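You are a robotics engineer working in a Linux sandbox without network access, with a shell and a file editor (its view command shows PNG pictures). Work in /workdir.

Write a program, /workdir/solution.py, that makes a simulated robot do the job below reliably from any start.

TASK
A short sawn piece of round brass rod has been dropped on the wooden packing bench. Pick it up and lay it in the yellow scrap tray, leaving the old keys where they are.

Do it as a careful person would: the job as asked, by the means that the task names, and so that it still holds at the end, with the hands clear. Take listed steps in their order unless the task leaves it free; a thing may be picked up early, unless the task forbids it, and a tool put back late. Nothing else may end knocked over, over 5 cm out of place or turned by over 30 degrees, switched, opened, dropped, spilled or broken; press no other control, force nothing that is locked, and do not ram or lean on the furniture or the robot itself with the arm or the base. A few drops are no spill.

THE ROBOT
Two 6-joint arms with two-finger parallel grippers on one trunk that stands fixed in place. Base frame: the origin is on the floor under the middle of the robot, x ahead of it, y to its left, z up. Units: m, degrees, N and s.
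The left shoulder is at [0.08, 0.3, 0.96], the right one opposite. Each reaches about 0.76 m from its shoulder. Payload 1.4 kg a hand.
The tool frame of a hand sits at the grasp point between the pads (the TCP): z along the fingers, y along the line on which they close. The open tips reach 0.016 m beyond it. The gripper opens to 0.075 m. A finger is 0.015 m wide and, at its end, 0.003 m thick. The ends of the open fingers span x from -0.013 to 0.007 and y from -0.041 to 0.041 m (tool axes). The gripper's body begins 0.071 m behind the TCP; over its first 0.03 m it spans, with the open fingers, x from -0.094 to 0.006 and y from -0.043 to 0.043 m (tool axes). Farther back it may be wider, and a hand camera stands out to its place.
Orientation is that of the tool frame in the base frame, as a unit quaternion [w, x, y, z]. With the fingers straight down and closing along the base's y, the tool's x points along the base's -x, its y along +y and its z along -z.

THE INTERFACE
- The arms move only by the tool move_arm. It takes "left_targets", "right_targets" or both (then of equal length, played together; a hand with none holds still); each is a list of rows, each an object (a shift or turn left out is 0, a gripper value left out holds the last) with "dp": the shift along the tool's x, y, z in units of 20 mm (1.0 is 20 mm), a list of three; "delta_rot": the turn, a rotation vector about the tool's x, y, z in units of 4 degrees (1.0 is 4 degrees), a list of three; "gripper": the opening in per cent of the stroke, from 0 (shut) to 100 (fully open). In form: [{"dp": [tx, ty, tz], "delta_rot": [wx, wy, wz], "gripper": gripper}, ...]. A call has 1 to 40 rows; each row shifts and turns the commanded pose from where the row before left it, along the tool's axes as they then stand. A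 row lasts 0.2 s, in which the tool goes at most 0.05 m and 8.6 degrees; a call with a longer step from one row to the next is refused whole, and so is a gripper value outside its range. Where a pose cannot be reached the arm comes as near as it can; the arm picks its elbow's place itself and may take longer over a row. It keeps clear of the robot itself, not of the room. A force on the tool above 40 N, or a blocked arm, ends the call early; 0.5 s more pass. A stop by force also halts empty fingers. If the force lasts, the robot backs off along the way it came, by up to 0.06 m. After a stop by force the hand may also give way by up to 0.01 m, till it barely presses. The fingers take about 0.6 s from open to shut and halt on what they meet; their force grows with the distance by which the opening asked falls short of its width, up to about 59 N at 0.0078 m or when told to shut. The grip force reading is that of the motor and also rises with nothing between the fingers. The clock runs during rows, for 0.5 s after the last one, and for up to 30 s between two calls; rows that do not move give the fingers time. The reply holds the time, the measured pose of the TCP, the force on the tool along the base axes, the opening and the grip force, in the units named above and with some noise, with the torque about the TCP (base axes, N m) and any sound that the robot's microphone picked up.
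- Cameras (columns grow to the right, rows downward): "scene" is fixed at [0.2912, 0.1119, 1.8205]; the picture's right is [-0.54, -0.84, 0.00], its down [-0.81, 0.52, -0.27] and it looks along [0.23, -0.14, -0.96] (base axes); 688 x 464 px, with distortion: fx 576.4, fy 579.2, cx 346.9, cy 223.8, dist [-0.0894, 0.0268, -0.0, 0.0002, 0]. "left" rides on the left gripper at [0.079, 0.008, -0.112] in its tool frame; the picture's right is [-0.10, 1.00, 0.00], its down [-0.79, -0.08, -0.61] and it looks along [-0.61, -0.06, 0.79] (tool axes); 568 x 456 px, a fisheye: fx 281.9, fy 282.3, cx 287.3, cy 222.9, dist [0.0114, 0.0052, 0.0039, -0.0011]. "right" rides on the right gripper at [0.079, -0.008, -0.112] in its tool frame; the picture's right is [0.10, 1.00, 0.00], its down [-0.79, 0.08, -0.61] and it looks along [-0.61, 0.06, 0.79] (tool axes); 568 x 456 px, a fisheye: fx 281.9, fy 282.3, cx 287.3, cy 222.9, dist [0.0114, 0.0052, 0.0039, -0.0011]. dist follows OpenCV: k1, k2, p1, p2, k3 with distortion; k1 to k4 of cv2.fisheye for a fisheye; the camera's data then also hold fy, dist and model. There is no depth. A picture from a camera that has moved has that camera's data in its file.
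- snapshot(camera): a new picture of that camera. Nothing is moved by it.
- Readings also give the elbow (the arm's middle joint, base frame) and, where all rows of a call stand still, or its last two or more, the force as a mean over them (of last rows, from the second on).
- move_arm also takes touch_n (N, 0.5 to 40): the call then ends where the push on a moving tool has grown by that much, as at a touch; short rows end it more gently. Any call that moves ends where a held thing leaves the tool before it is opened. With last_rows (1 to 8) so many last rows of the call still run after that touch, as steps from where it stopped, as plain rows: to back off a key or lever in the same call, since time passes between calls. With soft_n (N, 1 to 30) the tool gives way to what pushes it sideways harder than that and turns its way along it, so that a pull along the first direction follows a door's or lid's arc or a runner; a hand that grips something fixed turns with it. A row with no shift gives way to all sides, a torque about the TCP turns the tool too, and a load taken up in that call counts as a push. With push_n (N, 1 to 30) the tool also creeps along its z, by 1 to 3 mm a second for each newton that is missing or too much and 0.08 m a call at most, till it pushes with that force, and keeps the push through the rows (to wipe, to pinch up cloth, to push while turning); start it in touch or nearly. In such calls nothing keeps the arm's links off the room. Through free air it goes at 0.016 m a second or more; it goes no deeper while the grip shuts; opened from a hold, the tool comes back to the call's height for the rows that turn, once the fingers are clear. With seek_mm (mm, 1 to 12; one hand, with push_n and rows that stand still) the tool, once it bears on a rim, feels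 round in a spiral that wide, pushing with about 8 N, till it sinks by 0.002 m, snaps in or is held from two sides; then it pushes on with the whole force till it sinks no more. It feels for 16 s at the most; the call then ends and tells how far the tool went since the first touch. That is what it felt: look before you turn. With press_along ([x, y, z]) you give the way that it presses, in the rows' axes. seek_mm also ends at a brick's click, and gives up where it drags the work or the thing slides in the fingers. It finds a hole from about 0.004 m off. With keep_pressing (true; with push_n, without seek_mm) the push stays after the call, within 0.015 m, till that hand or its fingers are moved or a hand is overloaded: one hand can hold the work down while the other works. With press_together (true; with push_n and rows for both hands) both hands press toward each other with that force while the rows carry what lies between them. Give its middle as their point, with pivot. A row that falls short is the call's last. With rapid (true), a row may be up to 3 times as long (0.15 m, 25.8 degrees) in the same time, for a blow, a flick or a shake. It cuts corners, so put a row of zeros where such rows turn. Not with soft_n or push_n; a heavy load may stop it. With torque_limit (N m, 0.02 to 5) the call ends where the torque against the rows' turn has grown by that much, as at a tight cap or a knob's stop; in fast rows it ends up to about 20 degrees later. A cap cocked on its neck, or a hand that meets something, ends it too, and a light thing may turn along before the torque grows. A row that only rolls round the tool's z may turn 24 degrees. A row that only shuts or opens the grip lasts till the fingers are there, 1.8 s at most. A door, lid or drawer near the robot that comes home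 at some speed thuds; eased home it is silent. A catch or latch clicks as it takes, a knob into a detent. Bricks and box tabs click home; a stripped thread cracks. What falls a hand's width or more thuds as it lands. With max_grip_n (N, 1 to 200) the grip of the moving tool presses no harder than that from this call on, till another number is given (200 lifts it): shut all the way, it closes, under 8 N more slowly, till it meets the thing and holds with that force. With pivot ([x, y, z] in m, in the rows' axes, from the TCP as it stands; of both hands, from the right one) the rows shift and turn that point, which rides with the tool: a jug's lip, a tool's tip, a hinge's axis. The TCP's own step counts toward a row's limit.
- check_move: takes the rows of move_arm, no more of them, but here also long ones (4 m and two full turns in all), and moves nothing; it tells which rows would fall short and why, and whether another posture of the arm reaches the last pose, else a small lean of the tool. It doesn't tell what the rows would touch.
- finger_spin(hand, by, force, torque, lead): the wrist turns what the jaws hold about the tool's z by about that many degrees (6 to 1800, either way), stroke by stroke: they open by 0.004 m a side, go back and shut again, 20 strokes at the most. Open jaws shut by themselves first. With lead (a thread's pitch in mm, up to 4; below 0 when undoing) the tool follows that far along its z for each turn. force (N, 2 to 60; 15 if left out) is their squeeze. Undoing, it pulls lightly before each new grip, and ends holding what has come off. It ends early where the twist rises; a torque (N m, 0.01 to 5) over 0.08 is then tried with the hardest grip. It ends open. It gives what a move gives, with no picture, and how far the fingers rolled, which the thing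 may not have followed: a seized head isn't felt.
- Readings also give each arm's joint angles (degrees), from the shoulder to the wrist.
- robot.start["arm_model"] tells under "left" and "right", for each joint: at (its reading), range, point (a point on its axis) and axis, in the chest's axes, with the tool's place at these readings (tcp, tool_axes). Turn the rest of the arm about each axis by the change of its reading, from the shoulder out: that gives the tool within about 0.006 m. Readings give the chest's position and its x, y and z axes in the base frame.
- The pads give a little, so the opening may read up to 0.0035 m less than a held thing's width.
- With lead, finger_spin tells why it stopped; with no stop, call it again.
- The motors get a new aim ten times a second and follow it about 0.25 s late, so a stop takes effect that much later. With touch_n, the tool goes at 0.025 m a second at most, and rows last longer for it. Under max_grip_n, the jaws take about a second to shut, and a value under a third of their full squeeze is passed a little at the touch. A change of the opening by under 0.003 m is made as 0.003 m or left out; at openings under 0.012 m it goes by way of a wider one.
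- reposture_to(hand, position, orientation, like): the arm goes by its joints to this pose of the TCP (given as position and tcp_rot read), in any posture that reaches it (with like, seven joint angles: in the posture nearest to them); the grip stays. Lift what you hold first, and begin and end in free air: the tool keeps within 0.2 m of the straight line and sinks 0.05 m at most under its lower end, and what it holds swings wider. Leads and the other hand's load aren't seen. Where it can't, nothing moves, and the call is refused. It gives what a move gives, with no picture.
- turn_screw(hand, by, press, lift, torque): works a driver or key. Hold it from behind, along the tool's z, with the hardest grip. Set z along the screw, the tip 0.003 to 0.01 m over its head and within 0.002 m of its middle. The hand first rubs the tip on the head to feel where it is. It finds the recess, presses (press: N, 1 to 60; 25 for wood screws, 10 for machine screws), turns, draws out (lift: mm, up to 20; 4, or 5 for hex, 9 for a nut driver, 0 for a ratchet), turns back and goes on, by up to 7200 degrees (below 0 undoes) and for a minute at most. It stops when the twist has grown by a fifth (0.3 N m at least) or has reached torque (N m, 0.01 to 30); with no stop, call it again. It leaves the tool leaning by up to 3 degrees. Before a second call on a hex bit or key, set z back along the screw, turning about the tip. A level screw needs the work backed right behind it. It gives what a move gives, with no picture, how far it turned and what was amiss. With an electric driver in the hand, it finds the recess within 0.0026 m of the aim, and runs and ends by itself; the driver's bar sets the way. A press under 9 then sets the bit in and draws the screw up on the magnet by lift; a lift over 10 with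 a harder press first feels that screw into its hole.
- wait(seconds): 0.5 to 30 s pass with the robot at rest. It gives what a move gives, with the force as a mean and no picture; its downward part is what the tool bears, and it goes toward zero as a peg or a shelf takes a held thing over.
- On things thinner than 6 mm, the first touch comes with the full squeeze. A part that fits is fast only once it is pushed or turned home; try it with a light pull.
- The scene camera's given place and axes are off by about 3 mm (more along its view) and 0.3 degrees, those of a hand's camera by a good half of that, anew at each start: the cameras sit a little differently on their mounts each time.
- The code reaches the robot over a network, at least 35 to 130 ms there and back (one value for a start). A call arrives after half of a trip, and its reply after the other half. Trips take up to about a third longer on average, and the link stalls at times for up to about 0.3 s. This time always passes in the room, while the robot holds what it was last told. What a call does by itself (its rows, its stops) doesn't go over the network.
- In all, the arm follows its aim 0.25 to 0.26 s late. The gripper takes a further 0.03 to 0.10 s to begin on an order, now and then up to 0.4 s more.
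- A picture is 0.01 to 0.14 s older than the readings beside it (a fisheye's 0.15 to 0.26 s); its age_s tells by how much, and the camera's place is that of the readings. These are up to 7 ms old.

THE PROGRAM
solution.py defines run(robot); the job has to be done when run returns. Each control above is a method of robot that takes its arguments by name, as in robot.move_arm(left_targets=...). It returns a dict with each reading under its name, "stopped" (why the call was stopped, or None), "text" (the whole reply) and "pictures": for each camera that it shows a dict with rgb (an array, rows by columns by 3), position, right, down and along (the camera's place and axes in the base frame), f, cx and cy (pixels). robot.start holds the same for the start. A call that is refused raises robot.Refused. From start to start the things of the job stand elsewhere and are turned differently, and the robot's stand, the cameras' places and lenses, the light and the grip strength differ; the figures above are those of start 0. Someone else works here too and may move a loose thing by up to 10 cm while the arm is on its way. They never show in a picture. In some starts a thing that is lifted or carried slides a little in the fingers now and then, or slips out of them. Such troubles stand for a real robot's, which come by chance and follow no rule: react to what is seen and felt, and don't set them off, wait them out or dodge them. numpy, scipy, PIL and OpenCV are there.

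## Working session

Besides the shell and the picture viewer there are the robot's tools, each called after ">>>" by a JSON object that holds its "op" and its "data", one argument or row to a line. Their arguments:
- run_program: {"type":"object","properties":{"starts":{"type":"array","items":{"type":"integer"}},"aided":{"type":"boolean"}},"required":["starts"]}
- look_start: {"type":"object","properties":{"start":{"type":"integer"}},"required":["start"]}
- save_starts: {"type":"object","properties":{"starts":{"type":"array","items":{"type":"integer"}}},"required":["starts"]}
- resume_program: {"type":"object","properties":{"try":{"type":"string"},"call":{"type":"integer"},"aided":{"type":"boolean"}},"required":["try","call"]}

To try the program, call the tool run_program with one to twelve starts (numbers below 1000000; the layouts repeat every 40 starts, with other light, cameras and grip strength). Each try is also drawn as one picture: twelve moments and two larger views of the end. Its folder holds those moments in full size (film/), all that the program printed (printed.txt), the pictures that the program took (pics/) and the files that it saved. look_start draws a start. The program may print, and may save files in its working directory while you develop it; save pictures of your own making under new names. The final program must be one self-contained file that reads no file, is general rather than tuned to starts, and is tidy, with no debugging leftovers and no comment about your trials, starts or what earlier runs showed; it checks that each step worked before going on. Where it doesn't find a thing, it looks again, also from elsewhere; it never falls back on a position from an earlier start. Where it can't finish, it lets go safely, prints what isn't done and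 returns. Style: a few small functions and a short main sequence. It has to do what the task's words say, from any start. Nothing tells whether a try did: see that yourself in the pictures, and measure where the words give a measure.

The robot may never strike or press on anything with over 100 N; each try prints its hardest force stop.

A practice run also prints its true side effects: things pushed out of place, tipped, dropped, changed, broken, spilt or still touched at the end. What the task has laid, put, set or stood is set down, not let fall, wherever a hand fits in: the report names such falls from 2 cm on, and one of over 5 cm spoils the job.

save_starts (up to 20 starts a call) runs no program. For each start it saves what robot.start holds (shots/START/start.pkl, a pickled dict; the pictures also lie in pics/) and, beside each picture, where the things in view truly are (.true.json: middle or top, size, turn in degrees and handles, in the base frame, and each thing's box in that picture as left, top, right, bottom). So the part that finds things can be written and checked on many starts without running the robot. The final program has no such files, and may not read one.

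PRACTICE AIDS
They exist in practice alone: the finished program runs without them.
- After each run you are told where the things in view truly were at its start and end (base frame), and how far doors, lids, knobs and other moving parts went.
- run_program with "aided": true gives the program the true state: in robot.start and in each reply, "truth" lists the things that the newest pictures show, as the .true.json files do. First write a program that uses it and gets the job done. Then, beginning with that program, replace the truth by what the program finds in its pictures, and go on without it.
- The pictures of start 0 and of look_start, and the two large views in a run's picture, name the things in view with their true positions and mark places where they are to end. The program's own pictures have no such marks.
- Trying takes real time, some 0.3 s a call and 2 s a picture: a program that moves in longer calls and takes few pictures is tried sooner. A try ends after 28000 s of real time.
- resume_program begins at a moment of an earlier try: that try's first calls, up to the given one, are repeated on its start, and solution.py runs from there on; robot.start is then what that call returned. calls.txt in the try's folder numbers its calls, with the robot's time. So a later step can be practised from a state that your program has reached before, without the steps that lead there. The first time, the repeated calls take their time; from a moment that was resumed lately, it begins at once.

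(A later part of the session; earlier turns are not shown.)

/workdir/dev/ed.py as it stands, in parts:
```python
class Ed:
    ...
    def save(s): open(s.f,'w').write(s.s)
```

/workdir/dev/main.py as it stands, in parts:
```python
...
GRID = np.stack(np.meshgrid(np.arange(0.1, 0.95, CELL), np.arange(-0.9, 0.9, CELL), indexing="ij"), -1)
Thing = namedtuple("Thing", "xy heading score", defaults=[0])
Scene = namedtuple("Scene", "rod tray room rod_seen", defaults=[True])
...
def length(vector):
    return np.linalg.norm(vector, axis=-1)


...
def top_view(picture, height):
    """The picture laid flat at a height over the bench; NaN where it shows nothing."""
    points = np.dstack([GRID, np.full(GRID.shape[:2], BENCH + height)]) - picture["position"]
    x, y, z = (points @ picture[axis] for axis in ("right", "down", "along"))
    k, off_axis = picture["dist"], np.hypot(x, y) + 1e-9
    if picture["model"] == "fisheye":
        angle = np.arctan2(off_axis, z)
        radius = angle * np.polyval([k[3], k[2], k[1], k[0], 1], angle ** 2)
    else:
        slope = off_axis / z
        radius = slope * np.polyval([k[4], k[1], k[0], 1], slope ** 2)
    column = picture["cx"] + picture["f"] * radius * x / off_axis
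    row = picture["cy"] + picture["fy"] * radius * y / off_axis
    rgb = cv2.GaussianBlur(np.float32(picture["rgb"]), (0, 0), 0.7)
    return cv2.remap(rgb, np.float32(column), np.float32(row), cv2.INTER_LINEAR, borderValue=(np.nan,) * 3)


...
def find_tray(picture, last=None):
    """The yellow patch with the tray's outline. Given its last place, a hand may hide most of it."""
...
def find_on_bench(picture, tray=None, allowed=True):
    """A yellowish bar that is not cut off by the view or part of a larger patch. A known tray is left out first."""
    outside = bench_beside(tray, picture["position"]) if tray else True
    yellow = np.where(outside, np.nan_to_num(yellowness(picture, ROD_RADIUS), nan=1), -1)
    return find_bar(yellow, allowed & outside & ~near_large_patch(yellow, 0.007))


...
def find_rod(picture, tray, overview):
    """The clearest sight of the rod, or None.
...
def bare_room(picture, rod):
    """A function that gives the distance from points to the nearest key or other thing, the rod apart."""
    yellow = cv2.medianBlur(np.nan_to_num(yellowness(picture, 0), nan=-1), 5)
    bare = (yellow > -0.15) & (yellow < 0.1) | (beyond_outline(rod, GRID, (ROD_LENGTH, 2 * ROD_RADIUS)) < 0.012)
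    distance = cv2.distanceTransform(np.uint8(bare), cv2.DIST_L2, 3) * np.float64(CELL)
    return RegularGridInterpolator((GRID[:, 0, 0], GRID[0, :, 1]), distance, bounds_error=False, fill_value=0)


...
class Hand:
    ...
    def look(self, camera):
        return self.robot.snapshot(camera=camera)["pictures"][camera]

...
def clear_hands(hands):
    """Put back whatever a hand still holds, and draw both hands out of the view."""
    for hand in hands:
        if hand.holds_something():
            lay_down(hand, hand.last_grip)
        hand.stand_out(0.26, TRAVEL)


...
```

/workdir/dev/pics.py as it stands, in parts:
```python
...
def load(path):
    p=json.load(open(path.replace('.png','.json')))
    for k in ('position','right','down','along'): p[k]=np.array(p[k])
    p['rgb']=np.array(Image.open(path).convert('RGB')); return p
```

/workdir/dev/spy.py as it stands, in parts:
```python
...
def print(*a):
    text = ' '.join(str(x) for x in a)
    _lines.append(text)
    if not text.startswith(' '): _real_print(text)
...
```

```bash
cd /workdir && awk '(!/travel\./ || /TRAY/) && !/snap/ && !/survey None/ && !/let_go/' runs/040_start1607/log.txt | sed 's/Thing//g; s/array//g; s/np.float32//g; s/  */ /g' | cut -c1-170 | sed -n 14,120p
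```

```text
 31.9 l carry.0.9 [0.6238, 0.0, 0.9424] e[-5. -1. -1.] F[-6. 3. -2.] w0.0118 g57 ROD [0.647, -0.02, 0.928] y139.0 t17
 33.9 l carry.1.2 [0.6221, 0.0004, 0.9445] e[-7. -0. 1.] F[-6. 3. -2.] w0.0198 g0 ROD [0.649, -0.022, 0.886] y138.0 t0
Setback: STAGED gap 0.009 twist 0 -> (0.009, np.float64(0.886)).
 survey (xy=([0.4442, 0.718 ]), heading=90, score=(0.04799844)) (xy=([ 0.622, -0.076]), heading=135, score=0)
 grip left 7.2 [ 0.4445 0.709 0.8968 92.4152 40. 0. ] 0 0.07
 sideways None 0.045 [ 0.4445 0.709 0.8968 92.4152 40. 0. ]
Setback: the rod is no longer where it was.
 survey (xy=([0.444, 0.725]), heading=90, score=(0.05064268)) (xy=([ 0.622, -0.076]), heading=135, score=0)
 grip left 7.2 [ 0.4437 0.716 0.8968 87.9013 40. 0. ] 0 0.07
 sideways None 0.045 [ 0.4437 0.716 0.8968 87.9013 40. 0. ]
 107.2 l pick_up.1.5 [0.4389, 0.7132, 0.9308] e[ 0. -3. -11.] F[-3. -2. -2.] w0.0699 g0 ROD [0.649, -0.022, 0.886] y138.0 t0
 108.4 l sink.1.1 [0.4397, 0.7135, 0.9104] e[ 1. -3. -6.] F[6. 5. 1.] w0.0699 g0 ROD [0.649, -0.022, 0.886] y138.0 t0
 110.0 l sink.0.5 [0.4395, 0.7144, 0.9008] e[ 1. -2. 12.] F[8. 6. 6.] w0.0698 g0 ROD [0.649, -0.022, 0.886] y138.0 t0
 111.0 l sink.0.8 [0.4396, 0.7148, 0.8997] e[ 1. -1. 21.] F[4. 2. 9.] w0.0698 g0 ROD [0.649, -0.022, 0.886] y138.0 t0
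 114.8 l shut.3.0 [0.4476, 0.7179, 0.8994] e[ 9. 2. 21.] F[-1. -1. 5.] w0.0000 g44 ROD [0.649, -0.022, 0.886] y138.0 t0
Setback: the left hand missed the rod or caught something else with it.
 survey (xy=([0.4451, 0.7239]), heading=90, score=(0.045048755)) (xy=([ 0.622, -0.076]), heading=135, score=0)
 grip left 7.2 [ 0.4447 0.7149 0.8968 87.7505 40. 0. ] 0 0.07
 sideways None 0.045 [ 0.4447 0.7149 0.8968 87.7505 40. 0. ]
 155.5 l pick_up.0.8 [0.4477, 0.7116, 0.9416] e[-2. -3. -0.] F[-10. -7. -4.] w0.0701 g0 ROD [0.649, -0.022, 0.886] y138.0 t0
 156.7 l sink.1.0 [0.4493, 0.7128, 0.9127] e[-0. -2. -4.] F[3. 3. 0.] w0.0701 g0 ROD [0.649, -0.022, 0.886] y138.0 t0
 158.1 l sink.0.4 [0.4492, 0.7127, 0.9007] e[-1. -2. 10.] F[7. 5. 5.] w0.0699 g0 ROD [0.649, -0.022, 0.886] y138.0 t0
 159.1 l sink.0.9 [0.448, 0.7139, 0.9] e[-2. -1. 21.] F[6. 3. 8.] w0.0698 g0 ROD [0.649, -0.022, 0.886] y138.0 t0
 162.6 l shut.2.4 [0.4522, 0.7177, 0.8994] e[ 2. 3. 21.] F[-3. -3. 4.] w0.0000 g45 ROD [0.649, -0.022, 0.886] y138.0 t0
Setback: the left hand missed the rod or caught something else with it.
 nudge right 6.749262064031004 [ 0.651 -0.1207 0.9053 66.7311 30. -30. ] [ 0.0247 -0.0247 0. 0. 0. 0. ]
 219.7 r nudge_tray.0.6 [0.6505, -0.1206, 0.9043] e[-1. 0. -1.] F[5. 2. 0.] w0.0000 g45 ROD [0.649, -0.022, 0.886] y138.0 t0
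 221.3 r nudge_tray.0.6 [0.6733, -0.1424, 0.9111] e[-2. 3. 6.] F[-10. -2. -2.] w0.0000 g45 ROD [0.649, -0.022, 0.886] y138.0 t0 TRAY [0.631, -0.093] y-42.0
 222.5 r nudge_tray.0.5 [0.6668, -0.1371, 0.9037] e[ 3. -4. -2.] F[9. 2. 1.] w0.0000 g45 ROD [0.649, -0.022, 0.886] y138.0 t0 TRAY [0.631, -0.092] y-42.0
 survey (xy=([0.444, 0.725]), heading=90, score=(0.049498927)) (xy=([ 0.632, -0.086]), heading=135, score=0)
 grip left 7.9 [ 0.4441 0.708 0.8979 82.9013 30. -4. ] 0.01 0.07
 sideways None 0.045 [ 0.4441 0.708 0.9003 82.9013 30. -4. ]
 259.7 l pick_up.0.5 [0.4394, 0.7032, 0.9534] e[ 2. -4. 8.] F[-1. -2. 1.] w0.0701 g0 ROD [0.649, -0.022, 0.886] y138.0 t0
 260.9 l sink.1.1 [0.439, 0.7042, 0.9155] e[-0. -4. -5.] F[ 0. -1. -1.] w0.0701 g0 ROD [0.649, -0.022, 0.886] y138.0 t0
 262.3 l sink.0.4 [0.4392, 0.7047, 0.8994] e[ 0. -4. 6.] F[7. 5. 4.] w0.0701 g0 ROD [0.649, -0.022, 0.886] y138.0 t0
 263.5 l sink.0.6 [0.4393, 0.705, 0.8979] e[ 0. -4. 21.] F[4. 3. 9.] w0.0699 g0 ROD [0.649, -0.022, 0.886] y138.0 t0
 266.3 l shut.3.0 [0.4456, 0.7087, 0.9] e[ 7. 0. 24.] F[-0. -0. 4.] w0.0000 g42 ROD [0.649, -0.022, 0.886] y138.0 t0
Setback: the left hand missed the rod or caught something else with it.
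 survey (xy=([0.4459, 0.69 ]), heading=95, score=(0.046995398)) (xy=([ 0.632, -0.086]), heading=135, score=0)
 grip left 7.7 [ 0.4468 0.6735 0.8974 90.3003 30. 0. ] 0.01 0.07
 sideways None 0.045 [ 0.4468 0.6735 0.8974 90.3003 30. 0. ]
Setback: the rod is no longer where it was.
 survey (xy=([0.444, 0.726]), heading=90, score=(0.050232623)) (xy=([ 0.632, -0.086]), heading=135, score=0)
 grip left 8.0 [ 0.4441 0.709 0.8979 82.9682 30. -4. ] 0.01 0.07
 sideways None 0.045 [ 0.4441 0.709 0.9003 82.9682 30. -4. ]
Setback: the rod is no longer where it was.
 survey (xy=([0.444, 0.727]), heading=90, score=(0.052079815)) (xy=([ 0.632, -0.086]), heading=135, score=0)
 grip left 8.0 [ 0.4441 0.71 0.8979 83.035 30. -4. ] 0.01 0.07
 sideways None 0.045 [ 0.4441 0.71 0.9003 83.035 30. -4. ]
 379.3 l pick_up.0.4 [0.4365, 0.7027, 0.9538] e[-0. -5. 8.] F[-4. -4. -1.] w0.0701 g0 ROD [0.649, -0.022, 0.886] y138.0 t0
 380.5 l sink.0.6 [0.4375, 0.7058, 0.9164] e[-2. -5. -4.] F[6. 7. 2.] w0.0701 g0 ROD [0.649, -0.022, 0.886] y138.0 t0
 382.0 l sink.0.3 [0.4379, 0.7063, 0.8992] e[-1. -4. 5.] F[8. 6. 5.] w0.0701 g0 ROD [0.649, -0.022, 0.886] y138.0 t0
 383.2 l sink.0.9 [0.4375, 0.7066, 0.8981] e[-2. -4. 21.] F[5. 4. 8.] w0.0699 g0 ROD [0.649, -0.022, 0.886] y138.0 t0
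 386.7 l shut.3.1 [0.4457, 0.7099, 0.9002] e[ 7. -1. 25.] F[4. 3. 7.] w0.0000 g45 ROD [0.649, -0.022, 0.886] y138.0 t0
Setback: the left hand missed the rod or caught something else with it.
 survey (xy=([0.444, 0.725]), heading=90, score=(0.049340133)) (xy=([ 0.632, -0.086]), heading=135, score=0)
 grip left 7.9 [ 0.4441 0.708 0.8979 82.9013 30. -4. ] 0.01 0.07
 sideways None 0.045 [ 0.4441 0.708 0.9003 82.9013 30. -4. ]
 427.2 l pick_up.0.5 [0.4404, 0.6963, 0.9561] e[-3. -5. 11.] F[-8. -7. -2.] w0.0703 g0 ROD [0.649, -0.022, 0.886] y138.0 t0
 428.5 l sink.0.5 [0.4469, 0.7038, 0.9297] e[-2. -4. 9.] F[-8. -8. -1.] w0.0703 g0 ROD [0.649, -0.022, 0.886] y138.0 t0
 429.5 l sink.0.3 [0.4473, 0.7049, 0.9143] e[-2. -3. 7.] F[2. 3. 2.] w0.0703 g0 ROD [0.649, -0.022, 0.886] y138.0 t0
 430.8 l sink.0.4 [0.4466, 0.7029, 0.8998] e[-2. -5. 8.] F[9. 9. 4.] w0.0702 g0 ROD [0.649, -0.022, 0.886] y138.0 t0
 432.0 l sink.0.7 [0.4466, 0.7031, 0.8983] e[-2. -4. 20.] F[6. 6. 7.] w0.0701 g0 ROD [0.649, -0.022, 0.886] y138.0 t0
 434.9 l shut.2.0 [0.4476, 0.7068, 0.9002] e[-1. -1. 24.] F[-1. -1. 5.] w0.0000 g42 ROD [0.649, -0.022, 0.886] y138.0 t0
Setback: the left hand missed the rod or caught something else with it.
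 survey (xy=([0.444, 0.725]), heading=90, score=(0.049785927)) (xy=([ 0.632, -0.086]), heading=135, score=0)
 grip left 7.9 [ 0.4441 0.708 0.8979 82.9013 30. -4. ] 0.01 0.07
 sideways None 0.045 [ 0.4441 0.708 0.9003 82.9013 30. -4. ]
 475.5 l pick_up.0.8 [0.4388, 0.6977, 0.9546] e[-2. -7. 9.] F[-2. -1. 0.] w0.0701 g0 ROD [0.649, -0.022, 0.886] y138.0 t0
 476.8 l sink.0.8 [0.4436, 0.7031, 0.928] e[-0. -5. 8.] F[7. 6. 3.] w0.0701 g0 ROD [0.649, -0.022, 0.886] y138.0 t0
 478.1 l sink.0.5 [0.4433, 0.7033, 0.9089] e[-1. -5. 3.] F[3. 4. 1.] w0.0701 g0 ROD [0.649, -0.022, 0.886] y138.0 t0
 479.2 l sink.0.6 [0.4424, 0.7032, 0.8986] e[-2. -5. 12.] F[5. 4. 8.] w0.0701 g0 ROD [0.649, -0.022, 0.886] y138.0 t0
 480.3 l sink.1.0 [0.4429, 0.703, 0.8978] e[-1. -5. 21.] F[-4. -4. 4.] w0.0699 g0 ROD [0.649, -0.022, 0.886] y138.0 t0
 483.0 l shut.2.4 [0.4465, 0.7061, 0.9] e[ 2. -2. 25.] F[-1. -3. 6.] w0.0000 g44 ROD [0.649, -0.022, 0.886] y138.0 t0
Setback: the left hand missed the rod or caught something else with it.
 survey (xy=([0.444, 0.727]), heading=90, score=(0.050551917)) (xy=([ 0.632, -0.086]), heading=135, score=0)
 grip left 8.0 [ 0.4441 0.71 0.8979 83.035 30. -4. ] 0.01 0.07
 sideways None 0.045 [ 0.4441 0.71 0.9003 83.035 30. -4. ]
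 523.6 l pick_up.0.5 [0.4356, 0.702, 0.9552] e[-1. -6. 10.] F[-2. -2. 0.] w0.0701 g0 ROD [0.649, -0.022, 0.886] y138.0 t0
 524.8 l sink.0.8 [0.4373, 0.7044, 0.9196] e[-2. -6. -1.] F[6. 6. 1.] w0.0701 g0 ROD [0.649, -0.022, 0.886] y138.0 t0
 526.2 l sink.0.6 [0.438, 0.7053, 0.9] e[-1. -5. 2.] F[5. 5. 3.] w0.0701 g0 ROD [0.649, -0.022, 0.886] y138.0 t0
 527.5 l sink.0.9 [0.4377, 0.7057, 0.8982] e[-1. -5. 20.] F[5. 4. 7.] w0.0701 g0 ROD [0.649, -0.022, 0.886] y138.0 t0
 530.5 l shut.1.6 [0.4397, 0.7093, 0.8916] e[ 1. -1. 15.] F[-0. 0. 1.] w0.0000 g40 ROD [0.649, -0.022, 0.886] y138.0 t0
Setback: the left hand missed the rod or caught something else with it.
 survey (xy=([0.444, 0.726]), heading=90, score=(0.05126771)) (xy=([ 0.632, -0.086]), heading=135, score=0)
 grip left 8.0 [ 0.4441 0.709 0.8979 82.9682 30. -4. ] 0.01 0.07
 sideways [ 0.0136 -0.0033 0. 0. 0. 0. ] 0.05679447 [ 0.4441 0.709 0.9003 82.9682 30. -4. ]
 570.3 l pick_up.0.8 [0.4449, 0.6911, 0.9582] e[-6. -2. 13.] F[-4. -4. -0.] w0.0705 g0 ROD [0.649, -0.022, 0.886] y138.0 t0
 571.5 l sink.0.2 [0.4531, 0.6967, 0.9303] e[-5. -4. 10.] F[-8. -7. -2.] w0.0705 g0 ROD [0.649, -0.022, 0.886] y138.0 t0
 572.5 l sink.0.8 [0.4575, 0.701, 0.9228] e[-4. -3. 14.] F[-5. -4. 0.] w0.0705 g0 ROD [0.649, -0.022, 0.886] y138.0 t0
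 573.5 l sink.0.6 [0.4598, 0.7014, 0.9122] e[-3. -4. 11.] F[1. 2. 2.] w0.0705 g0 ROD [0.649, -0.022, 0.886] y138.0 t0
 574.5 l sink.0.4 [0.4594, 0.702, 0.8989] e[-3. -3. 9.] F[-1. -2. 2.] w0.0703 g0 ROD [0.649, -0.022, 0.886] y138.0 t0
 575.5 l sink.0.9 [0.4595, 0.702, 0.8981] e[-3. -3. 21.] F[2. 2. 7.] w0.0703 g0 ROD [0.649, -0.022, 0.886] y138.0 t0
 579.0 l shut.2.0 [0.4504, 0.7039, 0.9] e[-12. -1. 25.] F[-4. -3. 6.] w0.0000 g44 ROD [0.649, -0.022, 0.886] y138.0 t0
Setback: the left hand missed the rod or caught something else with it.
 survey (xy=([0.444, 0.725]), heading=90, score=(0.05083704)) (xy=([ 0.632, -0.086]), heading=135, score=0)
 grip left 7.9 [ 0.4441 0.708 0.8979 82.9013 30. -4. ] 0.01 0.07
 sideways None 0.045 [ 0.4441 0.708 0.9003 82.9013 30. -4. ]
 619.3 l pick_up.0.4 [0.4372, 0.6959, 0.9532] e[-3. -8. 8.] F[-9. -8. -3.] w0.0703 g0 ROD [0.649, -0.022, 0.886] y138.0 t0
 620.5 l sink.0.8 [0.4424, 0.703, 0.9315] e[-2. -5. 11.] F[4. 4. 2.] w0.0703 g0 ROD [0.649, -0.022, 0.886] y138.0 t0
 621.5 l sink.0.5 [0.4418, 0.702, 0.9143] e[-2. -6. 5.] F[7. 7. 2.] w0.0703 g0 ROD [0.649, -0.022, 0.886] y138.0 t0
 622.7 l sink.0.5 [0.4419, 0.7024, 0.8997] e[-2. -6. 7.] F[7. 6. 4.] w0.0702 g0 ROD [0.649, -0.022, 0.886] y138.0 t0
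 623.9 l sink.1.1 [0.4418, 0.7025, 0.8985] e[-2. -6. 21.] F[4. 3. 7.] w0.0701 g0 ROD [0.649, -0.022, 0.886] y138.0 t0
 626.8 l shut.2.6 [0.446, 0.7066, 0.8999] e[ 2. -1. 24.] F[1. 1. 5.] w0.0000 g44 ROD [0.649, -0.022, 0.886] y138.0 t0
Setback: the left hand missed the rod or caught something else with it.
 survey (xy=([0.444, 0.725]), heading=90, score=(0.051700577)) (xy=([ 0.632, -0.086]), heading=135, score=0)
 grip left 7.9 [ 0.4441 0.708 0.8979 82.9013 30. -4. ] 0.01 0.07
```

```bash
cd /workdir && grep -n -B1 'survey Thing' runs/040_start1607/log.txt | grep snap | cut -c1-40 | awk '{print $3,$4}' | tr '\n' ';'; echo; grep -n 'survey\|nudge r\|nudge l' runs/040_start1607/log.txt | grep -v 'survey None' | sed 's/Thing//g; s/array//g; s/np.float32//g; s/  */ /g' | cut -c1-130 | tail -12; cat > dev/t43.py <<'E'
import pickle,sys
from main import *
from PIL import Image
L=pickle.load(open('runs/040_start1607/log.pkl','rb'))
print(len(L))
ids=[int(a) for a in sys.argv[1:]]
ims=[]
for i in ids:
    n,c,r,last=L[i]; p=r['pictures'][c]; im=np.zeros((464,688,3),np.uint8); a=p['rgb']; im[:a.shape[0],:a.shape[1]]=a; ims.append(im); print(i,n,c)
Image.fromarray(np.vstack([np.hstack(ims[:2]),np.hstack(ims[2:4])])).save('dev/o40.png')
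E
grep -n 'snap\|survey' runs/040_start1607/log.txt | sed -n 1,32p | sed 's/Thing//g; s/array//g; s/np.float32//g; s/  */ /g' | cut -c1-90
```

```text
0 scene;9 left;18 left;27 left;49 left;58 left;67 left;76 left;85 left;94 left;103 left;112 left;121 left;130 left;139 left;148 left;170 left;179 left;188 left;
341: survey (xy=([0.444, 0.725]), heading=90, score=(0.049340133)) (xy=([ 0.632, -0.086]), heading=135, score=0)
380: survey (xy=([0.444, 0.725]), heading=90, score=(0.049785927)) (xy=([ 0.632, -0.086]), heading=135, score=0)
419: survey (xy=([0.444, 0.727]), heading=90, score=(0.050551917)) (xy=([ 0.632, -0.086]), heading=135, score=0)
457: survey (xy=([0.444, 0.726]), heading=90, score=(0.05126771)) (xy=([ 0.632, -0.086]), heading=135, score=0)
497: survey (xy=([0.444, 0.725]), heading=90, score=(0.05083704)) (xy=([ 0.632, -0.086]), heading=135, score=0)
536: survey (xy=([0.444, 0.725]), heading=90, score=(0.051700577)) (xy=([ 0.632, -0.086]), heading=135, score=0)
575: survey (xy=([0.4454, 0.6934]), heading=95, score=(0.047453087)) (xy=([ 0.632, -0.086]), heading=135, score=0)
606: survey (xy=([0.4452, 0.7234]), heading=90, score=(0.04949075)) (xy=([ 0.632, -0.086]), heading=135, score=0)
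660: nudge right 7.60304560483311 [ 0.6611 -0.1307 0.9053 65.5121 30. -30. ] [ 0.0247 -0.0247 0. 0. 0. 0. ]
687: survey (xy=([0.444, 0.723]), heading=90, score=(0.046606)) (xy=([ 0.644, -0.096]), heading=135, score=0)
726: survey (xy=([0.444, 0.725]), heading=90, score=(0.050115522)) (xy=([ 0.644, -0.096]), heading=135, score=0)
765: survey (xy=([0.444, 0.725]), heading=90, score=(0.04857029)) (xy=([ 0.644, -0.096]), heading=135, score=0)
5: snap 0 scene ROD [0.701, 0.157, 0.886] y156.0 t0
6: survey (xy=([0.7006, 0.161 ]), heading=155, score=(0.14835681)) (xy=([ 0.622, -0.078]),
10: snap 1 left ROD [0.701, 0.157, 0.886] y156.0 t0
12: snap 2 scene ROD [0.701, 0.157, 0.886] y156.0 t0
27: snap 3 scene ROD [0.649, -0.022, 0.886] y138.0 t0
28: survey None (xy=([ 0.622, -0.076]), heading=135, score=0)
31: snap 4 scene ROD [0.649, -0.022, 0.886] y138.0 t0
32: survey None (xy=([ 0.622, -0.076]), heading=135, score=0)
33: snap 5 left ROD [0.649, -0.022, 0.886] y138.0 t0
34: survey None (xy=([ 0.622, -0.076]), heading=135, score=0)
37: snap 6 scene ROD [0.649, -0.022, 0.886] y138.0 t0
38: survey None (xy=([ 0.622, -0.076]), heading=135, score=0)
39: snap 7 left ROD [0.649, -0.022, 0.886] y138.0 t0
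40: survey None (xy=([ 0.622, -0.076]), heading=135, score=0)
43: snap 8 scene ROD [0.649, -0.022, 0.886] y138.0 t0
44: survey None (xy=([ 0.622, -0.076]), heading=135, score=0)
45: snap 9 left ROD [0.649, -0.022, 0.886] y138.0 t0
46: survey (xy=([0.4442, 0.718 ]), heading=90, score=(0.04799844)) (xy=([ 0.622, -0.076]),
52: snap 10 left ROD [0.649, -0.022, 0.886] y138.0 t0
54: snap 11 scene ROD [0.649, -0.022, 0.886] y138.0 t0
58: snap 12 scene ROD [0.649, -0.022, 0.886] y138.0 t0
59: survey None (xy=([ 0.622, -0.076]), heading=135, score=0)
62: snap 13 scene ROD [0.649, -0.022, 0.886] y138.0 t0
63: survey None (xy=([ 0.622, -0.076]), heading=135, score=0)
64: snap 14 left ROD [0.649, -0.022, 0.886] y138.0 t0
65: survey None (xy=([ 0.622, -0.076]), heading=135, score=0)
68: snap 15 scene ROD [0.649, -0.022, 0.886] y138.0 t0
69: survey None (xy=([ 0.622, -0.076]), heading=135, score=0)
70: snap 16 left ROD [0.649, -0.022, 0.886] y138.0 t0
71: survey None (xy=([ 0.622, -0.076]), heading=135, score=0)
74: snap 17 scene ROD [0.649, -0.022, 0.886] y138.0 t0
75: survey None (xy=([ 0.622, -0.076]), heading=135, score=0)
```

```bash
cd /workdir && OMP_NUM_THREADS=1 python3 dev/t43.py 3 9 189 5; grep -n 'snap 1[78][0-9]\|snap 19' runs/040_start1607/log.txt | cut -c1-40 | tail -30 | tr '\n' ' '
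```

```text
189
3 views scene
9 views left
83:      snap 19 left  ROD [0.649, -0.02 686:      snap 170 left  ROD [0.649, -0. 693:      snap 171 left  ROD [0.649, -0. 695:      snap 172 scene  ROD [0.649, -0 707:      snap 173 scene  ROD [0.649, -0 711:      snap 174 scene  ROD [0.649, -0 713:      snap 175 left  ROD [0.649, -0. 717:      snap 176 scene  ROD [0.649, -0 719:      snap 177 left  ROD [0.649, -0. 723:      snap 178 scene  ROD [0.649, -0 725:      snap 179 left  ROD [0.649, -0. 732:      snap 180 left  ROD [0.649, -0. 734:      snap 181 scene  ROD [0.649, -0 746:      snap 182 scene  ROD [0.649, -0 750:      snap 183 scene  ROD [0.649, -0 752:      snap 184 left  ROD [0.649, -0. 756:      snap 185 scene  ROD [0.649, -0 758:      snap 186 left  ROD [0.649, -0. 762:      snap 187 scene  ROD [0.649, -0 764:      snap 188 left  ROD [0.649, -0. Traceback (most recent call last):
  File "/workdir/dev/t43.py", line 9, in <module>
    n,c,r,last=L[i]; p=r['pictures'][c]; im=np.zeros((464,688,3),np.uint8); a=p['rgb']; im[:a.shape[0],:a.shape[1]]=a; ims.append(im); print(i,n,c)
               ~^^^
IndexError: list index out of range
```

View /workdir/dev/o40.png

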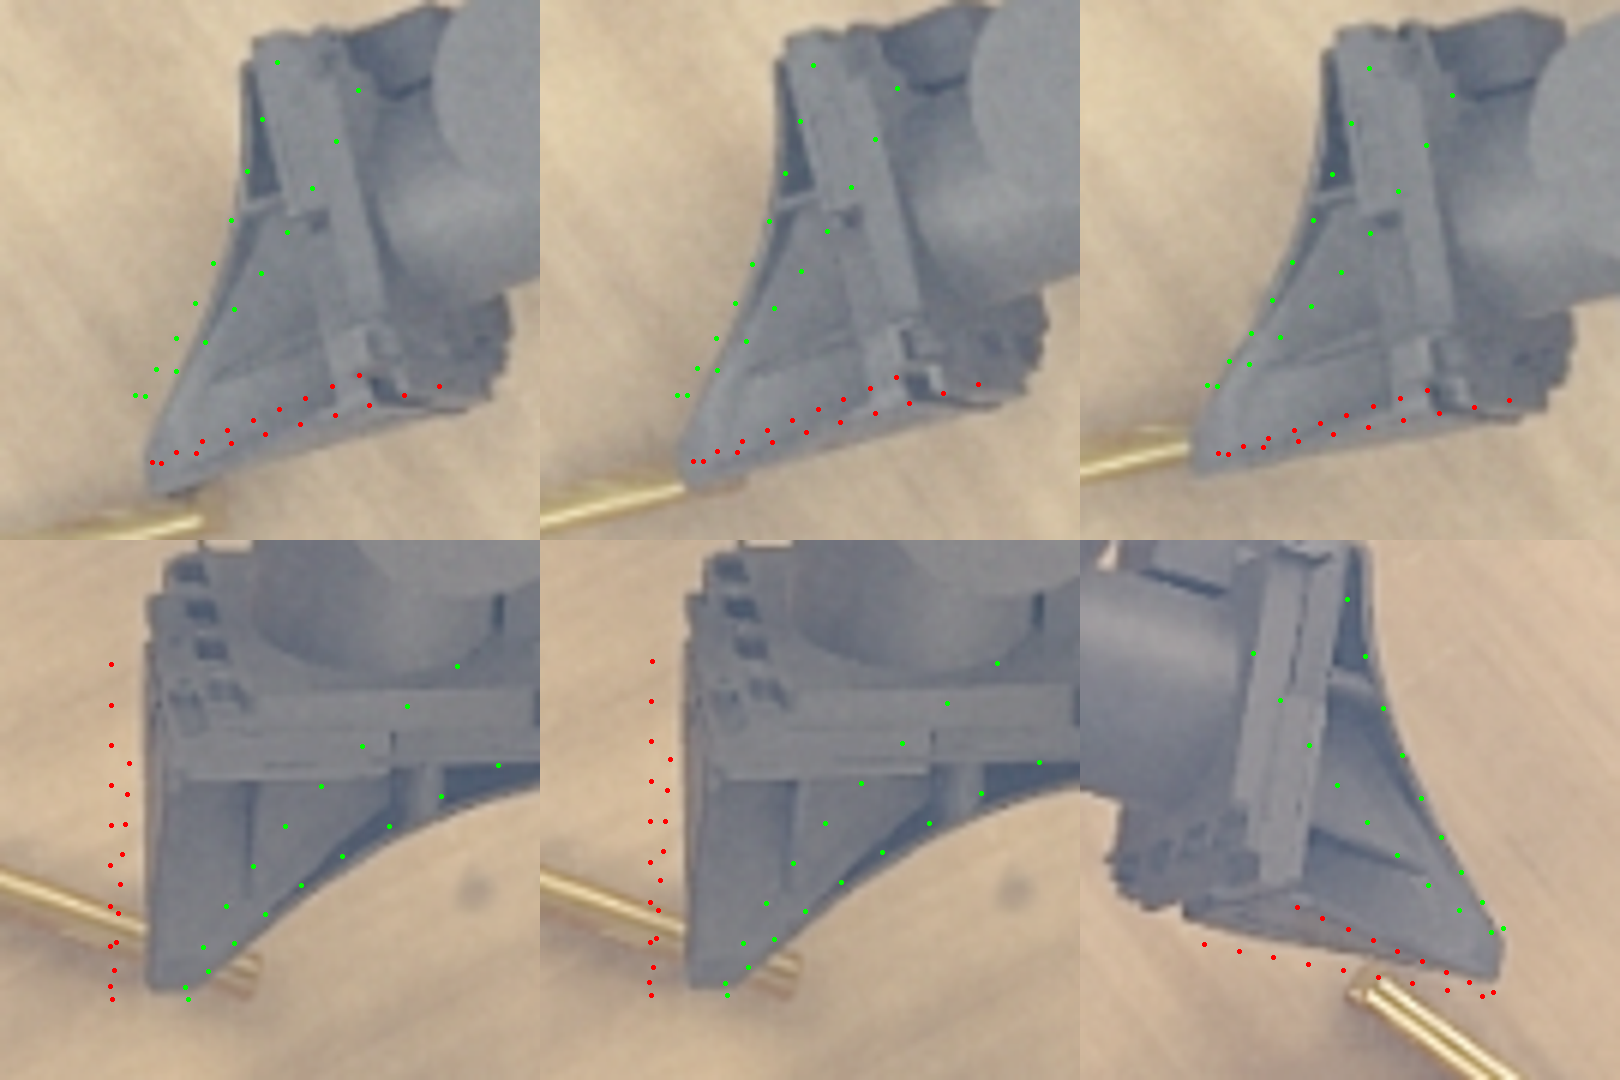

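```bash
cd /workdir && sed -i 's#dev/o40.png#dev/o43.png#' dev/t43.py && OMP_NUM_THREADS=1 python3 dev/t43.py 3 9 182 184
```

```text
189
3 views scene
9 views left
182 views scene
184 views left
```

View /workdir/dev/o43.png

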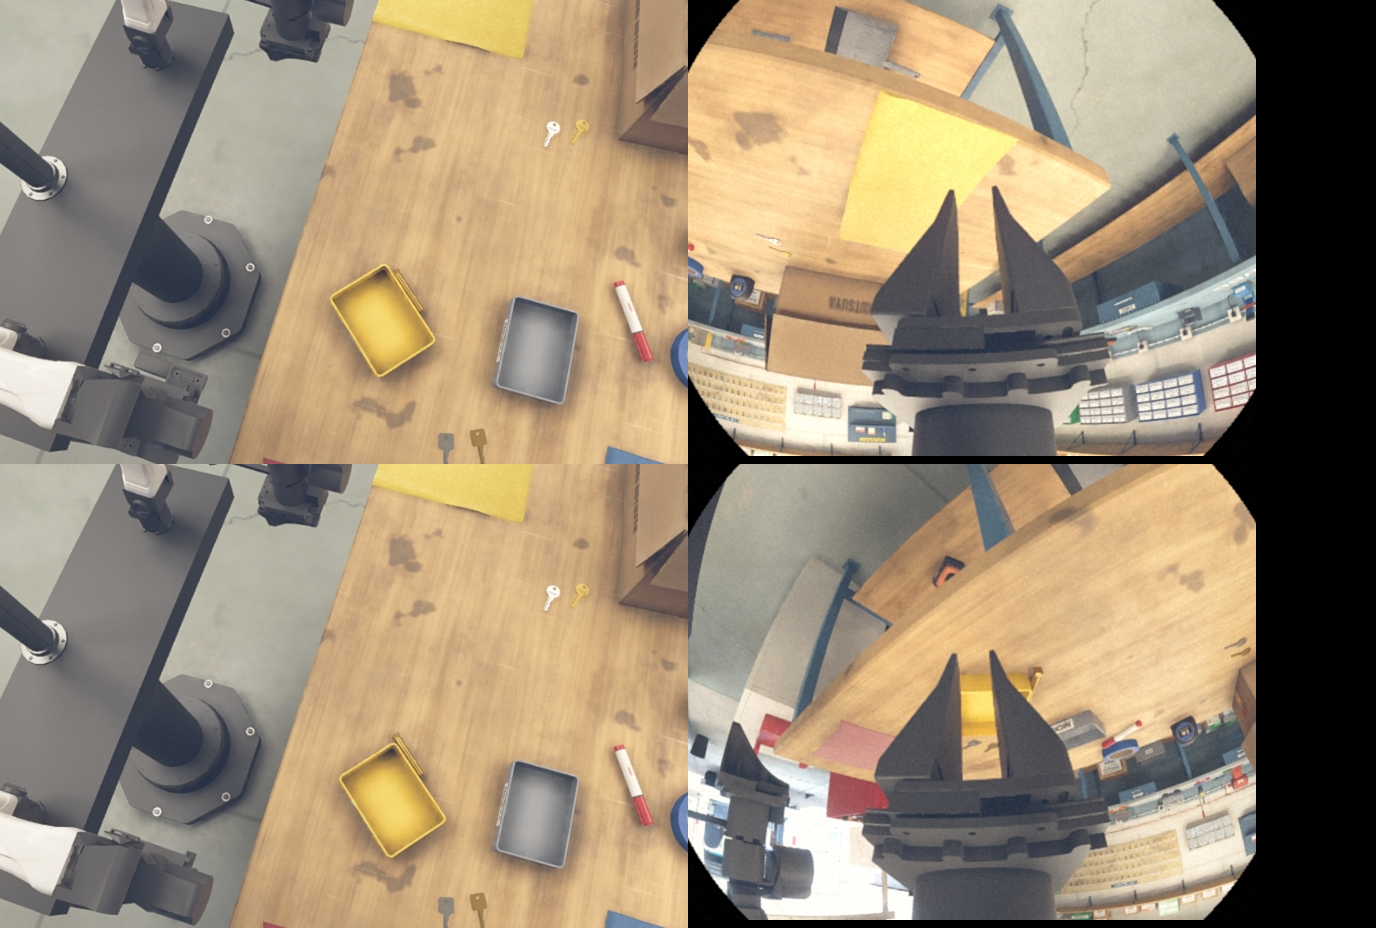

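```bash
cd /workdir && cat > dev/t44.py <<'E'
import pickle,sys,glob
from multiprocessing import Pool
from main import *
def job(f):
    cv2.setNumThreads(1)
    try: L=pickle.load(open(f,'rb'))
    except Exception: return []
    out=[]; overview=None; rodxy=None; n_hand=0; prev=None
    for i,e in enumerate(L):
        if len(e)!=4: return out
        n,c,r,last=e; p=r['pictures'][c]
        for src in (last,r):
            t=[x for x in (src.get('truth') or []) if x['name']=='plug follower']
            if t: rodxy=np.array(t[0]['centre'])
        if n!='views': prev=n; continue
        if c=='scene' and (overview is None or prev!='views'): overview=p
        prev=n
        if c!='scene' and n_hand<14:
            n_hand+=1
            s=find_rod(p,None,overview)
            out.append((f[5:-8],i,c,s,rodxy,length(rodxy[:2]-np.array(p['position'][:2])) if rodxy is not None else None))
    return out
if __name__=='__main__':
    R=sum(Pool(2).map(job,sorted(glob.glob('runs/*/log.pkl'))),[])
    print(len(R),'hand views')
    for run,i,c,s,rod,d in R:
        if s: print(run,i,c,np.round(s.xy,3),s.heading,round(float(s.score),3),'true',rod,'err',None if rod is None else round(float(length(s.xy-rod[:2])),3))
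E
OMP_NUM_THREADS=1 timeout 560 python3 dev/t44.py
```

```text
128 hand views
013_start21 2 left [0.472 0.601] 80 0.051 true [0.469 0.593 0.886] err 0.009
013_start22 2 left [0.494 0.078] 115 0.125 true [0.494 0.076 0.886] err 0.002
013_start24 5 left [0.592 0.247] 120 0.119 true [0.586 0.24  0.886] err 0.009
013_start4 2 left [0.518 0.23 ] 125 0.129 true [0.507 0.232 0.886] err 0.011
013_start4 5 left [0.505 0.246] 125 0.115 true [0.507 0.232 0.886] err 0.014
021_start1301 2 left [0.477 0.607] 80 0.124 true [0.469 0.593 0.886] err 0.016
021_start1301 4 left [0.451 0.603] 75 0.142 true [0.469 0.593 0.886] err 0.021
021_start1304 2 left [0.584 0.23 ] 115 0.107 true [0.586 0.24  0.886] err 0.01
021_start1304 4 left [0.594 0.238] 120 0.091 true [0.586 0.24  0.886] err 0.008
021_start1310 2 left [0.632 0.159] 25 0.054 true [0.688 0.126 0.886] err 0.065
039_start1549 18 right [ 0.394 -0.032] 95 0.057 true [0.501 0.18  0.006] err 0.237
040_start1607 9 left [0.444 0.718] 90 0.048 true [ 0.649 -0.022  0.886] err 0.768
040_start1607 18 left [0.444 0.725] 90 0.051 true [ 0.649 -0.022  0.886] err 0.775
040_start1607 27 left [0.445 0.724] 90 0.045 true [ 0.649 -0.022  0.886] err 0.773
```

```bash
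cd /workdir && python3 - <<'E'
import sys
sys.path.insert(0,'dev'); from ed import Ed; e=Ed()
e.rep('''    A hand's camera, whose tilt is uncertain, is trusted close by only.
''','''    A hand's camera is trusted only close by, since its tilt is uncertain, and only with a strong sight,
    since it also sees the bench's front face, which makes a faint yellow strip.
''')
e.rep('''        return find_on_bench(picture, None, allowed & (length(GRID - picture["position"][:2]) < 0.33))
''','''        rod = find_on_bench(picture, None, allowed & (length(GRID - picture["position"][:2]) < 0.33))
        return rod if rod and rod.score > 0.07 else None
''')
e.save()
E
cp dev/main.py dev/main_v17.py; cat dev/main.py dev/e11.py dev/spy.py > solution.py; sed -n 1,60p runs/040_start1607/calls.txt | cut -c1-110 | sed -n 18,32p
```

```text
18 31.1 s move_arm
19 31.9 s move_arm
20 33.9 s move_arm
21 34.9 s move_arm
22 39.4 s move_arm
23 39.4 s snapshot
24 41.9 s move_arm
25 45.3 s move_arm
26 45.4 s snapshot
27 45.8 s snapshot
28 47.2 s move_arm
29 50.5 s move_arm
30 50.6 s snapshot
31 51.1 s snapshot
32 52.5 s move_arm
```

>>> {"op": "run_program", "data": {
  "starts": [1607,1647,1687,1658,1698,1629],
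  "aided": true
}}

```text
start 1607: the program ran to its end; ended at 163 s after 88 calls; force stops 0; side effects: none; picture: runs/041_start1607/film.png
truly, at the start (base frame, m): plug follower middle [0.701, 0.157, 0.886], turned 156.0 degrees; brass scrap tray top [0.62, -0.082, 0.883], turned -42.0 degrees; shop rag middle [0.652, -0.451, 0.881], its own corners [[0.5, -0.335, 0.881], [0.533, -0.593, 0.881], [0.794, -0.563, 0.881], [0.762, -0.306, 0.883]], 100% lying open; brass scrap tray middle [0.62, -0.082, 0.895], turned -42.0 degrees; polishing cloth middle [0.6, 0.551, 0.881], its own corners [[0.448, 0.627, 0.881], [0.449, 0.623, 0.883], [0.749, 0.623, 0.883], [0.749, 0.624, 0.881]], 52% lying open; old key middle [0.77, -0.249, 0.881], turned -76.0 degrees; old key middle [0.82, -0.229, 0.881], turned -65.0 degrees; old key middle [0.83, 0.331, 0.881], turned -100.0 degrees
truly, at the end (base frame, m): plug follower middle [0.625, -0.092, 0.889], turned 138.0 degrees; brass scrap tray top [0.622, -0.083, 0.883], turned -42.0 degrees; shop rag middle [0.652, -0.451, 0.881], its own corners [[0.5, -0.335, 0.881], [0.533, -0.593, 0.881], [0.794, -0.563, 0.881], [0.762, -0.306, 0.883]], 100% lying open; brass scrap tray middle [0.622, -0.083, 0.895], turned -42.0 degrees; polishing cloth middle [0.6, 0.551, 0.881], its own corners [[0.448, 0.627, 0.881], [0.449, 0.623, 0.883], [0.749, 0.623, 0.883], [0.749, 0.624, 0.881]], 52% lying open
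Setback: a move of the left arm ended early (stopped in row 8 (left hand): the held thing left the tool; the commanded pose is now the measured one).
Setback: a move of the left arm ended early (stopped in row 8 (left hand): the held thing left the tool; the commanded pose is now the measured one).
Setback: STAGED gap 0.009 twist 0 -> (0.0653, np.float64(0.887)).
Done: the rod lies in the yellow tray.

start 1647: the program ran to its end; ended at 81 s after 44 calls; force stops 0; side effects: none; picture: runs/041_start1647/film.png
truly, at the start (base frame, m): plug follower middle [0.701, 0.157, 0.886], turned 156.0 degrees; brass scrap tray top [0.62, -0.082, 0.883], turned -42.0 degrees; shop rag middle [0.652, -0.451, 0.881], its own corners [[0.5, -0.335, 0.881], [0.533, -0.593, 0.881], [0.794, -0.563, 0.881], [0.762, -0.306, 0.883]], 100% lying open; brass scrap tray middle [0.62, -0.082, 0.895], turned -42.0 degrees; polishing cloth middle [0.6, 0.551, 0.881], its own corners [[0.448, 0.627, 0.881], [0.449, 0.623, 0.883], [0.749, 0.623, 0.883], [0.749, 0.624, 0.881]], 52% lying open; old key middle [0.77, -0.249, 0.881], turned -76.0 degrees; old key middle [0.82, -0.229, 0.881], turned -65.0 degrees; old key middle [0.83, 0.331, 0.881], turned -100.0 degrees
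truly, at the end (base frame, m): plug follower middle [0.61, -0.092, 0.889], turned 141.0 degrees; brass scrap tray top [0.617, -0.086, 0.883], turned -39.0 degrees; brass scrap tray middle [0.617, -0.086, 0.895], turned -39.0 degrees; shop rag middle [0.652, -0.451, 0.881], its own corners [[0.5, -0.335, 0.881], [0.533, -0.593, 0.881], [0.794, -0.563, 0.881], [0.762, -0.306, 0.883]], 100% lying open; polishing cloth middle [0.6, 0.551, 0.881], its own corners [[0.448, 0.627, 0.881], [0.449, 0.623, 0.883], [0.749, 0.623, 0.883], [0.749, 0.624, 0.881]], 52% lying open
Setback: STAGED gap 0.009 twist 0 -> (0.0379, np.float64(0.886)).
Done: the rod lies in the yellow tray.

start 1687: the program ran to its end; ended at 159 s after 86 calls; force stops 0; side effects: none; picture: runs/041_start1687/film.png
truly, at the start (base frame, m): plug follower middle [0.701, 0.157, 0.886], turned 156.0 degrees; brass scrap tray top [0.62, -0.082, 0.883], turned -42.0 degrees; shop rag middle [0.652, -0.451, 0.881], its own corners [[0.5, -0.335, 0.881], [0.533, -0.593, 0.881], [0.794, -0.563, 0.881], [0.762, -0.306, 0.883]], 100% lying open; brass scrap tray middle [0.62, -0.082, 0.895], turned -42.0 degrees; polishing cloth middle [0.6, 0.551, 0.881], its own corners [[0.448, 0.627, 0.881], [0.449, 0.623, 0.883], [0.749, 0.623, 0.883], [0.749, 0.624, 0.881]], 52% lying open; old key middle [0.77, -0.249, 0.881], turned -76.0 degrees; old key middle [0.82, -0.229, 0.881], turned -65.0 degrees; old key middle [0.83, 0.331, 0.881], turned -100.0 degrees
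truly, at the end (base frame, m): plug follower middle [0.611, -0.077, 0.889], turned 137.0 degrees; brass scrap tray top [0.62, -0.082, 0.883], turned -42.0 degrees; shop rag middle [0.652, -0.451, 0.881], its own corners [[0.5, -0.335, 0.881], [0.533, -0.593, 0.881], [0.794, -0.563, 0.881], [0.762, -0.306, 0.883]], 100% lying open; brass scrap tray middle [0.62, -0.082, 0.895], turned -42.0 degrees; polishing cloth middle [0.6, 0.551, 0.881], its own corners [[0.448, 0.627, 0.881], [0.449, 0.623, 0.883], [0.749, 0.623, 0.883], [0.749, 0.624, 0.881]], 52% lying open
Setback: the left hand missed the rod or caught something else with it.
Setback: a move of the left arm ended early (stopped in row 11 (left hand): the held thing left the tool; the commanded pose is now the measured one).
Setback: STAGED gap 0.009 twist 0 -> (0.0575, np.float64(0.886)).
Done: the rod lies in the yellow tray.

start 1658: the program ran to its end; ended at 80 s after 45 calls; force stops 0; side effects: none; picture: runs/041_start1658/film.png
truly, at the start (base frame, m): plug follower middle [0.654, 0.113, 0.886], turned -159.0 degrees; brass scrap tray top [0.651, -0.093, 0.883], turned 116.0 degrees; shop rag middle [0.652, -0.451, 0.881], its own corners [[0.5, -0.335, 0.881], [0.533, -0.593, 0.881], [0.794, -0.563, 0.881], [0.762, -0.306, 0.883]], 100% lying open; polishing cloth middle [0.6, 0.551, 0.881], its own corners [[0.448, 0.627, 0.881], [0.449, 0.623, 0.883], [0.749, 0.623, 0.883], [0.749, 0.624, 0.881]], 52% lying open; brass scrap tray middle [0.651, -0.093, 0.895], turned 116.0 degrees; old key middle [0.77, -0.249, 0.881], turned -76.0 degrees; old key middle [0.82, -0.229, 0.881], turned -65.0 degrees
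truly, at the end (base frame, m): plug follower middle [0.644, -0.08, 0.889], turned -152.0 degrees; brass scrap tray top [0.653, -0.094, 0.883], turned 117.0 degrees; shop rag middle [0.652, -0.451, 0.881], its own corners [[0.5, -0.335, 0.881], [0.533, -0.593, 0.881], [0.794, -0.563, 0.881], [0.762, -0.306, 0.883]], 100% lying open; polishing cloth middle [0.6, 0.551, 0.881], its own corners [[0.448, 0.627, 0.881], [0.449, 0.623, 0.883], [0.749, 0.623, 0.883], [0.749, 0.624, 0.881]], 52% lying open; brass scrap tray middle [0.653, -0.094, 0.895], turned 117.0 degrees
Setback: STAGED gap 0.009 twist 0 -> (0.0324, np.float64(0.887)).
Done: the rod lies in the yellow tray.

start 1698: the program ran to its end; ended at 105 s after 60 calls; force stops 0; side effects: none; picture: runs/041_start1698/film.png
truly, at the start (base frame, m): plug follower middle [0.654, 0.113, 0.886], turned -159.0 degrees; brass scrap tray top [0.651, -0.093, 0.883], turned 116.0 degrees; shop rag middle [0.652, -0.451, 0.881], its own corners [[0.5, -0.335, 0.881], [0.533, -0.593, 0.881], [0.794, -0.563, 0.881], [0.762, -0.306, 0.883]], 100% lying open; brass scrap tray middle [0.651, -0.093, 0.895], turned 116.0 degrees; polishing cloth middle [0.6, 0.551, 0.881], its own corners [[0.448, 0.627, 0.881], [0.449, 0.623, 0.883], [0.749, 0.623, 0.883], [0.749, 0.624, 0.881]], 52% lying open; old key middle [0.77, -0.249, 0.881], turned -76.0 degrees; old key middle [0.82, -0.229, 0.881], turned -65.0 degrees
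truly, at the end (base frame, m): plug follower middle [0.64, -0.075, 0.889], turned -152.0 degrees; brass scrap tray top [0.652, -0.094, 0.883], turned 117.0 degrees; shop rag middle [0.652, -0.451, 0.881], its own corners [[0.5, -0.335, 0.881], [0.533, -0.593, 0.881], [0.794, -0.563, 0.881], [0.762, -0.306, 0.883]], 100% lying open; polishing cloth middle [0.6, 0.551, 0.881], its own corners [[0.448, 0.627, 0.881], [0.449, 0.623, 0.883], [0.749, 0.623, 0.883], [0.749, 0.624, 0.881]], 52% lying open; brass scrap tray middle [0.652, -0.094, 0.895], turned 117.0 degrees
Setback: the left hand missed the rod or caught something else with it.
Setback: STAGED gap 0.009 twist 0 -> (0.0613, np.float64(0.886)).
Done: the rod lies in the yellow tray.

start 1629: the program ran to its end; ended at 80 s after 46 calls; force stops 0; side effects: none; picture: runs/041_start1629/film.png
truly, at the start (base frame, m): plug follower middle [0.69, 0.045, 0.886], turned 32.0 degrees; brass scrap tray top [0.589, -0.117, 0.883], turned -162.0 degrees; brass scrap tray middle [0.589, -0.117, 0.895], turned -162.0 degrees; polishing cloth middle [0.65, 0.501, 0.881], its own corners [[0.498, 0.577, 0.881], [0.499, 0.573, 0.883], [0.799, 0.573, 0.883], [0.799, 0.574, 0.881]], 52% lying open; shop rag middle [0.702, -0.501, 0.881], its own corners [[0.55, -0.385, 0.881], [0.583, -0.643, 0.881], [0.844, -0.613, 0.881], [0.812, -0.356, 0.883]], 100% lying open; old key middle [0.777, 0.281, 0.881], turned -100.0 degrees; old key middle [0.82, -0.299, 0.881], turned -76.0 degrees; old key middle [0.827, 0.301, 0.881], turned -108.0 degrees
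truly, at the end (base frame, m): plug follower middle [0.587, -0.115, 0.889], turned 25.0 degrees; brass scrap tray top [0.589, -0.117, 0.883], turned -161.0 degrees; brass scrap tray middle [0.589, -0.117, 0.895], turned -161.0 degrees; polishing cloth middle [0.65, 0.501, 0.881], its own corners [[0.498, 0.577, 0.881], [0.499, 0.573, 0.883], [0.799, 0.573, 0.883], [0.799, 0.574, 0.881]], 52% lying open; shop rag middle [0.702, -0.501, 0.881], its own corners [[0.55, -0.385, 0.881], [0.583, -0.643, 0.881], [0.844, -0.613, 0.881], [0.812, -0.356, 0.883]], 100% lying open
Setback: STAGED gap 0.01 twist 0 -> (0.0665, np.float64(0.886)).
Done: the rod lies in the yellow tray.
```

```bash
cd /workdir && cat > dev/e12.py <<'E'


# practice only: resume as if the first round had been run by this program
_survey = survey
def survey(hands, last):
    if last is None:
        for hand in hands: hand.outward = 0.0
        clear_hands(hands)
        picture = hands[0].look("scene")
        rod = Thing(np.array([0.7006, 0.161]), 155)
        last = Scene(rod, find_tray(picture), bare_room(picture, rod))
    return _survey(hands, last)
E
cat dev/main.py dev/e12.py dev/spy.py > solution.py
```

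```text
(no output)
```

>>> {"op": "resume_program", "data": {
  "try": "040_start1607",
  "call": 20,
  "aided": true
}}

```text
start 1607: the program ran to its end; ended at 190 s after 91 calls; force stops 0; side effects: none; picture: runs/042_start1607/film.png
truly, at the start (base frame, m): plug follower middle [0.701, 0.157, 0.886], turned 156.0 degrees; brass scrap tray top [0.62, -0.082, 0.883], turned -42.0 degrees; shop rag middle [0.652, -0.451, 0.881], its own corners [[0.5, -0.335, 0.881], [0.533, -0.593, 0.881], [0.794, -0.563, 0.881], [0.762, -0.306, 0.883]], 100% lying open; brass scrap tray middle [0.62, -0.082, 0.895], turned -42.0 degrees; polishing cloth middle [0.6, 0.551, 0.881], its own corners [[0.448, 0.627, 0.881], [0.449, 0.623, 0.883], [0.749, 0.623, 0.883], [0.749, 0.624, 0.881]], 52% lying open; old key middle [0.77, -0.249, 0.881], turned -76.0 degrees; old key middle [0.82, -0.229, 0.881], turned -65.0 degrees; old key middle [0.83, 0.331, 0.881], turned -100.0 degrees
truly, at the end (base frame, m): plug follower middle [0.612, -0.1, 0.889], turned 147.0 degrees; brass scrap tray top [0.606, -0.116, 0.883], turned -34.0 degrees; brass scrap tray middle [0.606, -0.116, 0.895], turned -34.0 degrees; shop rag middle [0.652, -0.451, 0.881], its own corners [[0.5, -0.335, 0.881], [0.533, -0.593, 0.881], [0.794, -0.563, 0.881], [0.762, -0.306, 0.883]], 100% lying open; polishing cloth middle [0.6, 0.551, 0.881], its own corners [[0.448, 0.627, 0.881], [0.449, 0.623, 0.883], [0.749, 0.623, 0.883], [0.749, 0.624, 0.881]], 52% lying open
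Setback: a move of the left arm ended early (stopped in row 9 (left hand): the held thing left the tool; the commanded pose is now the measured one).
Done: the rod lies in the yellow tray.
```

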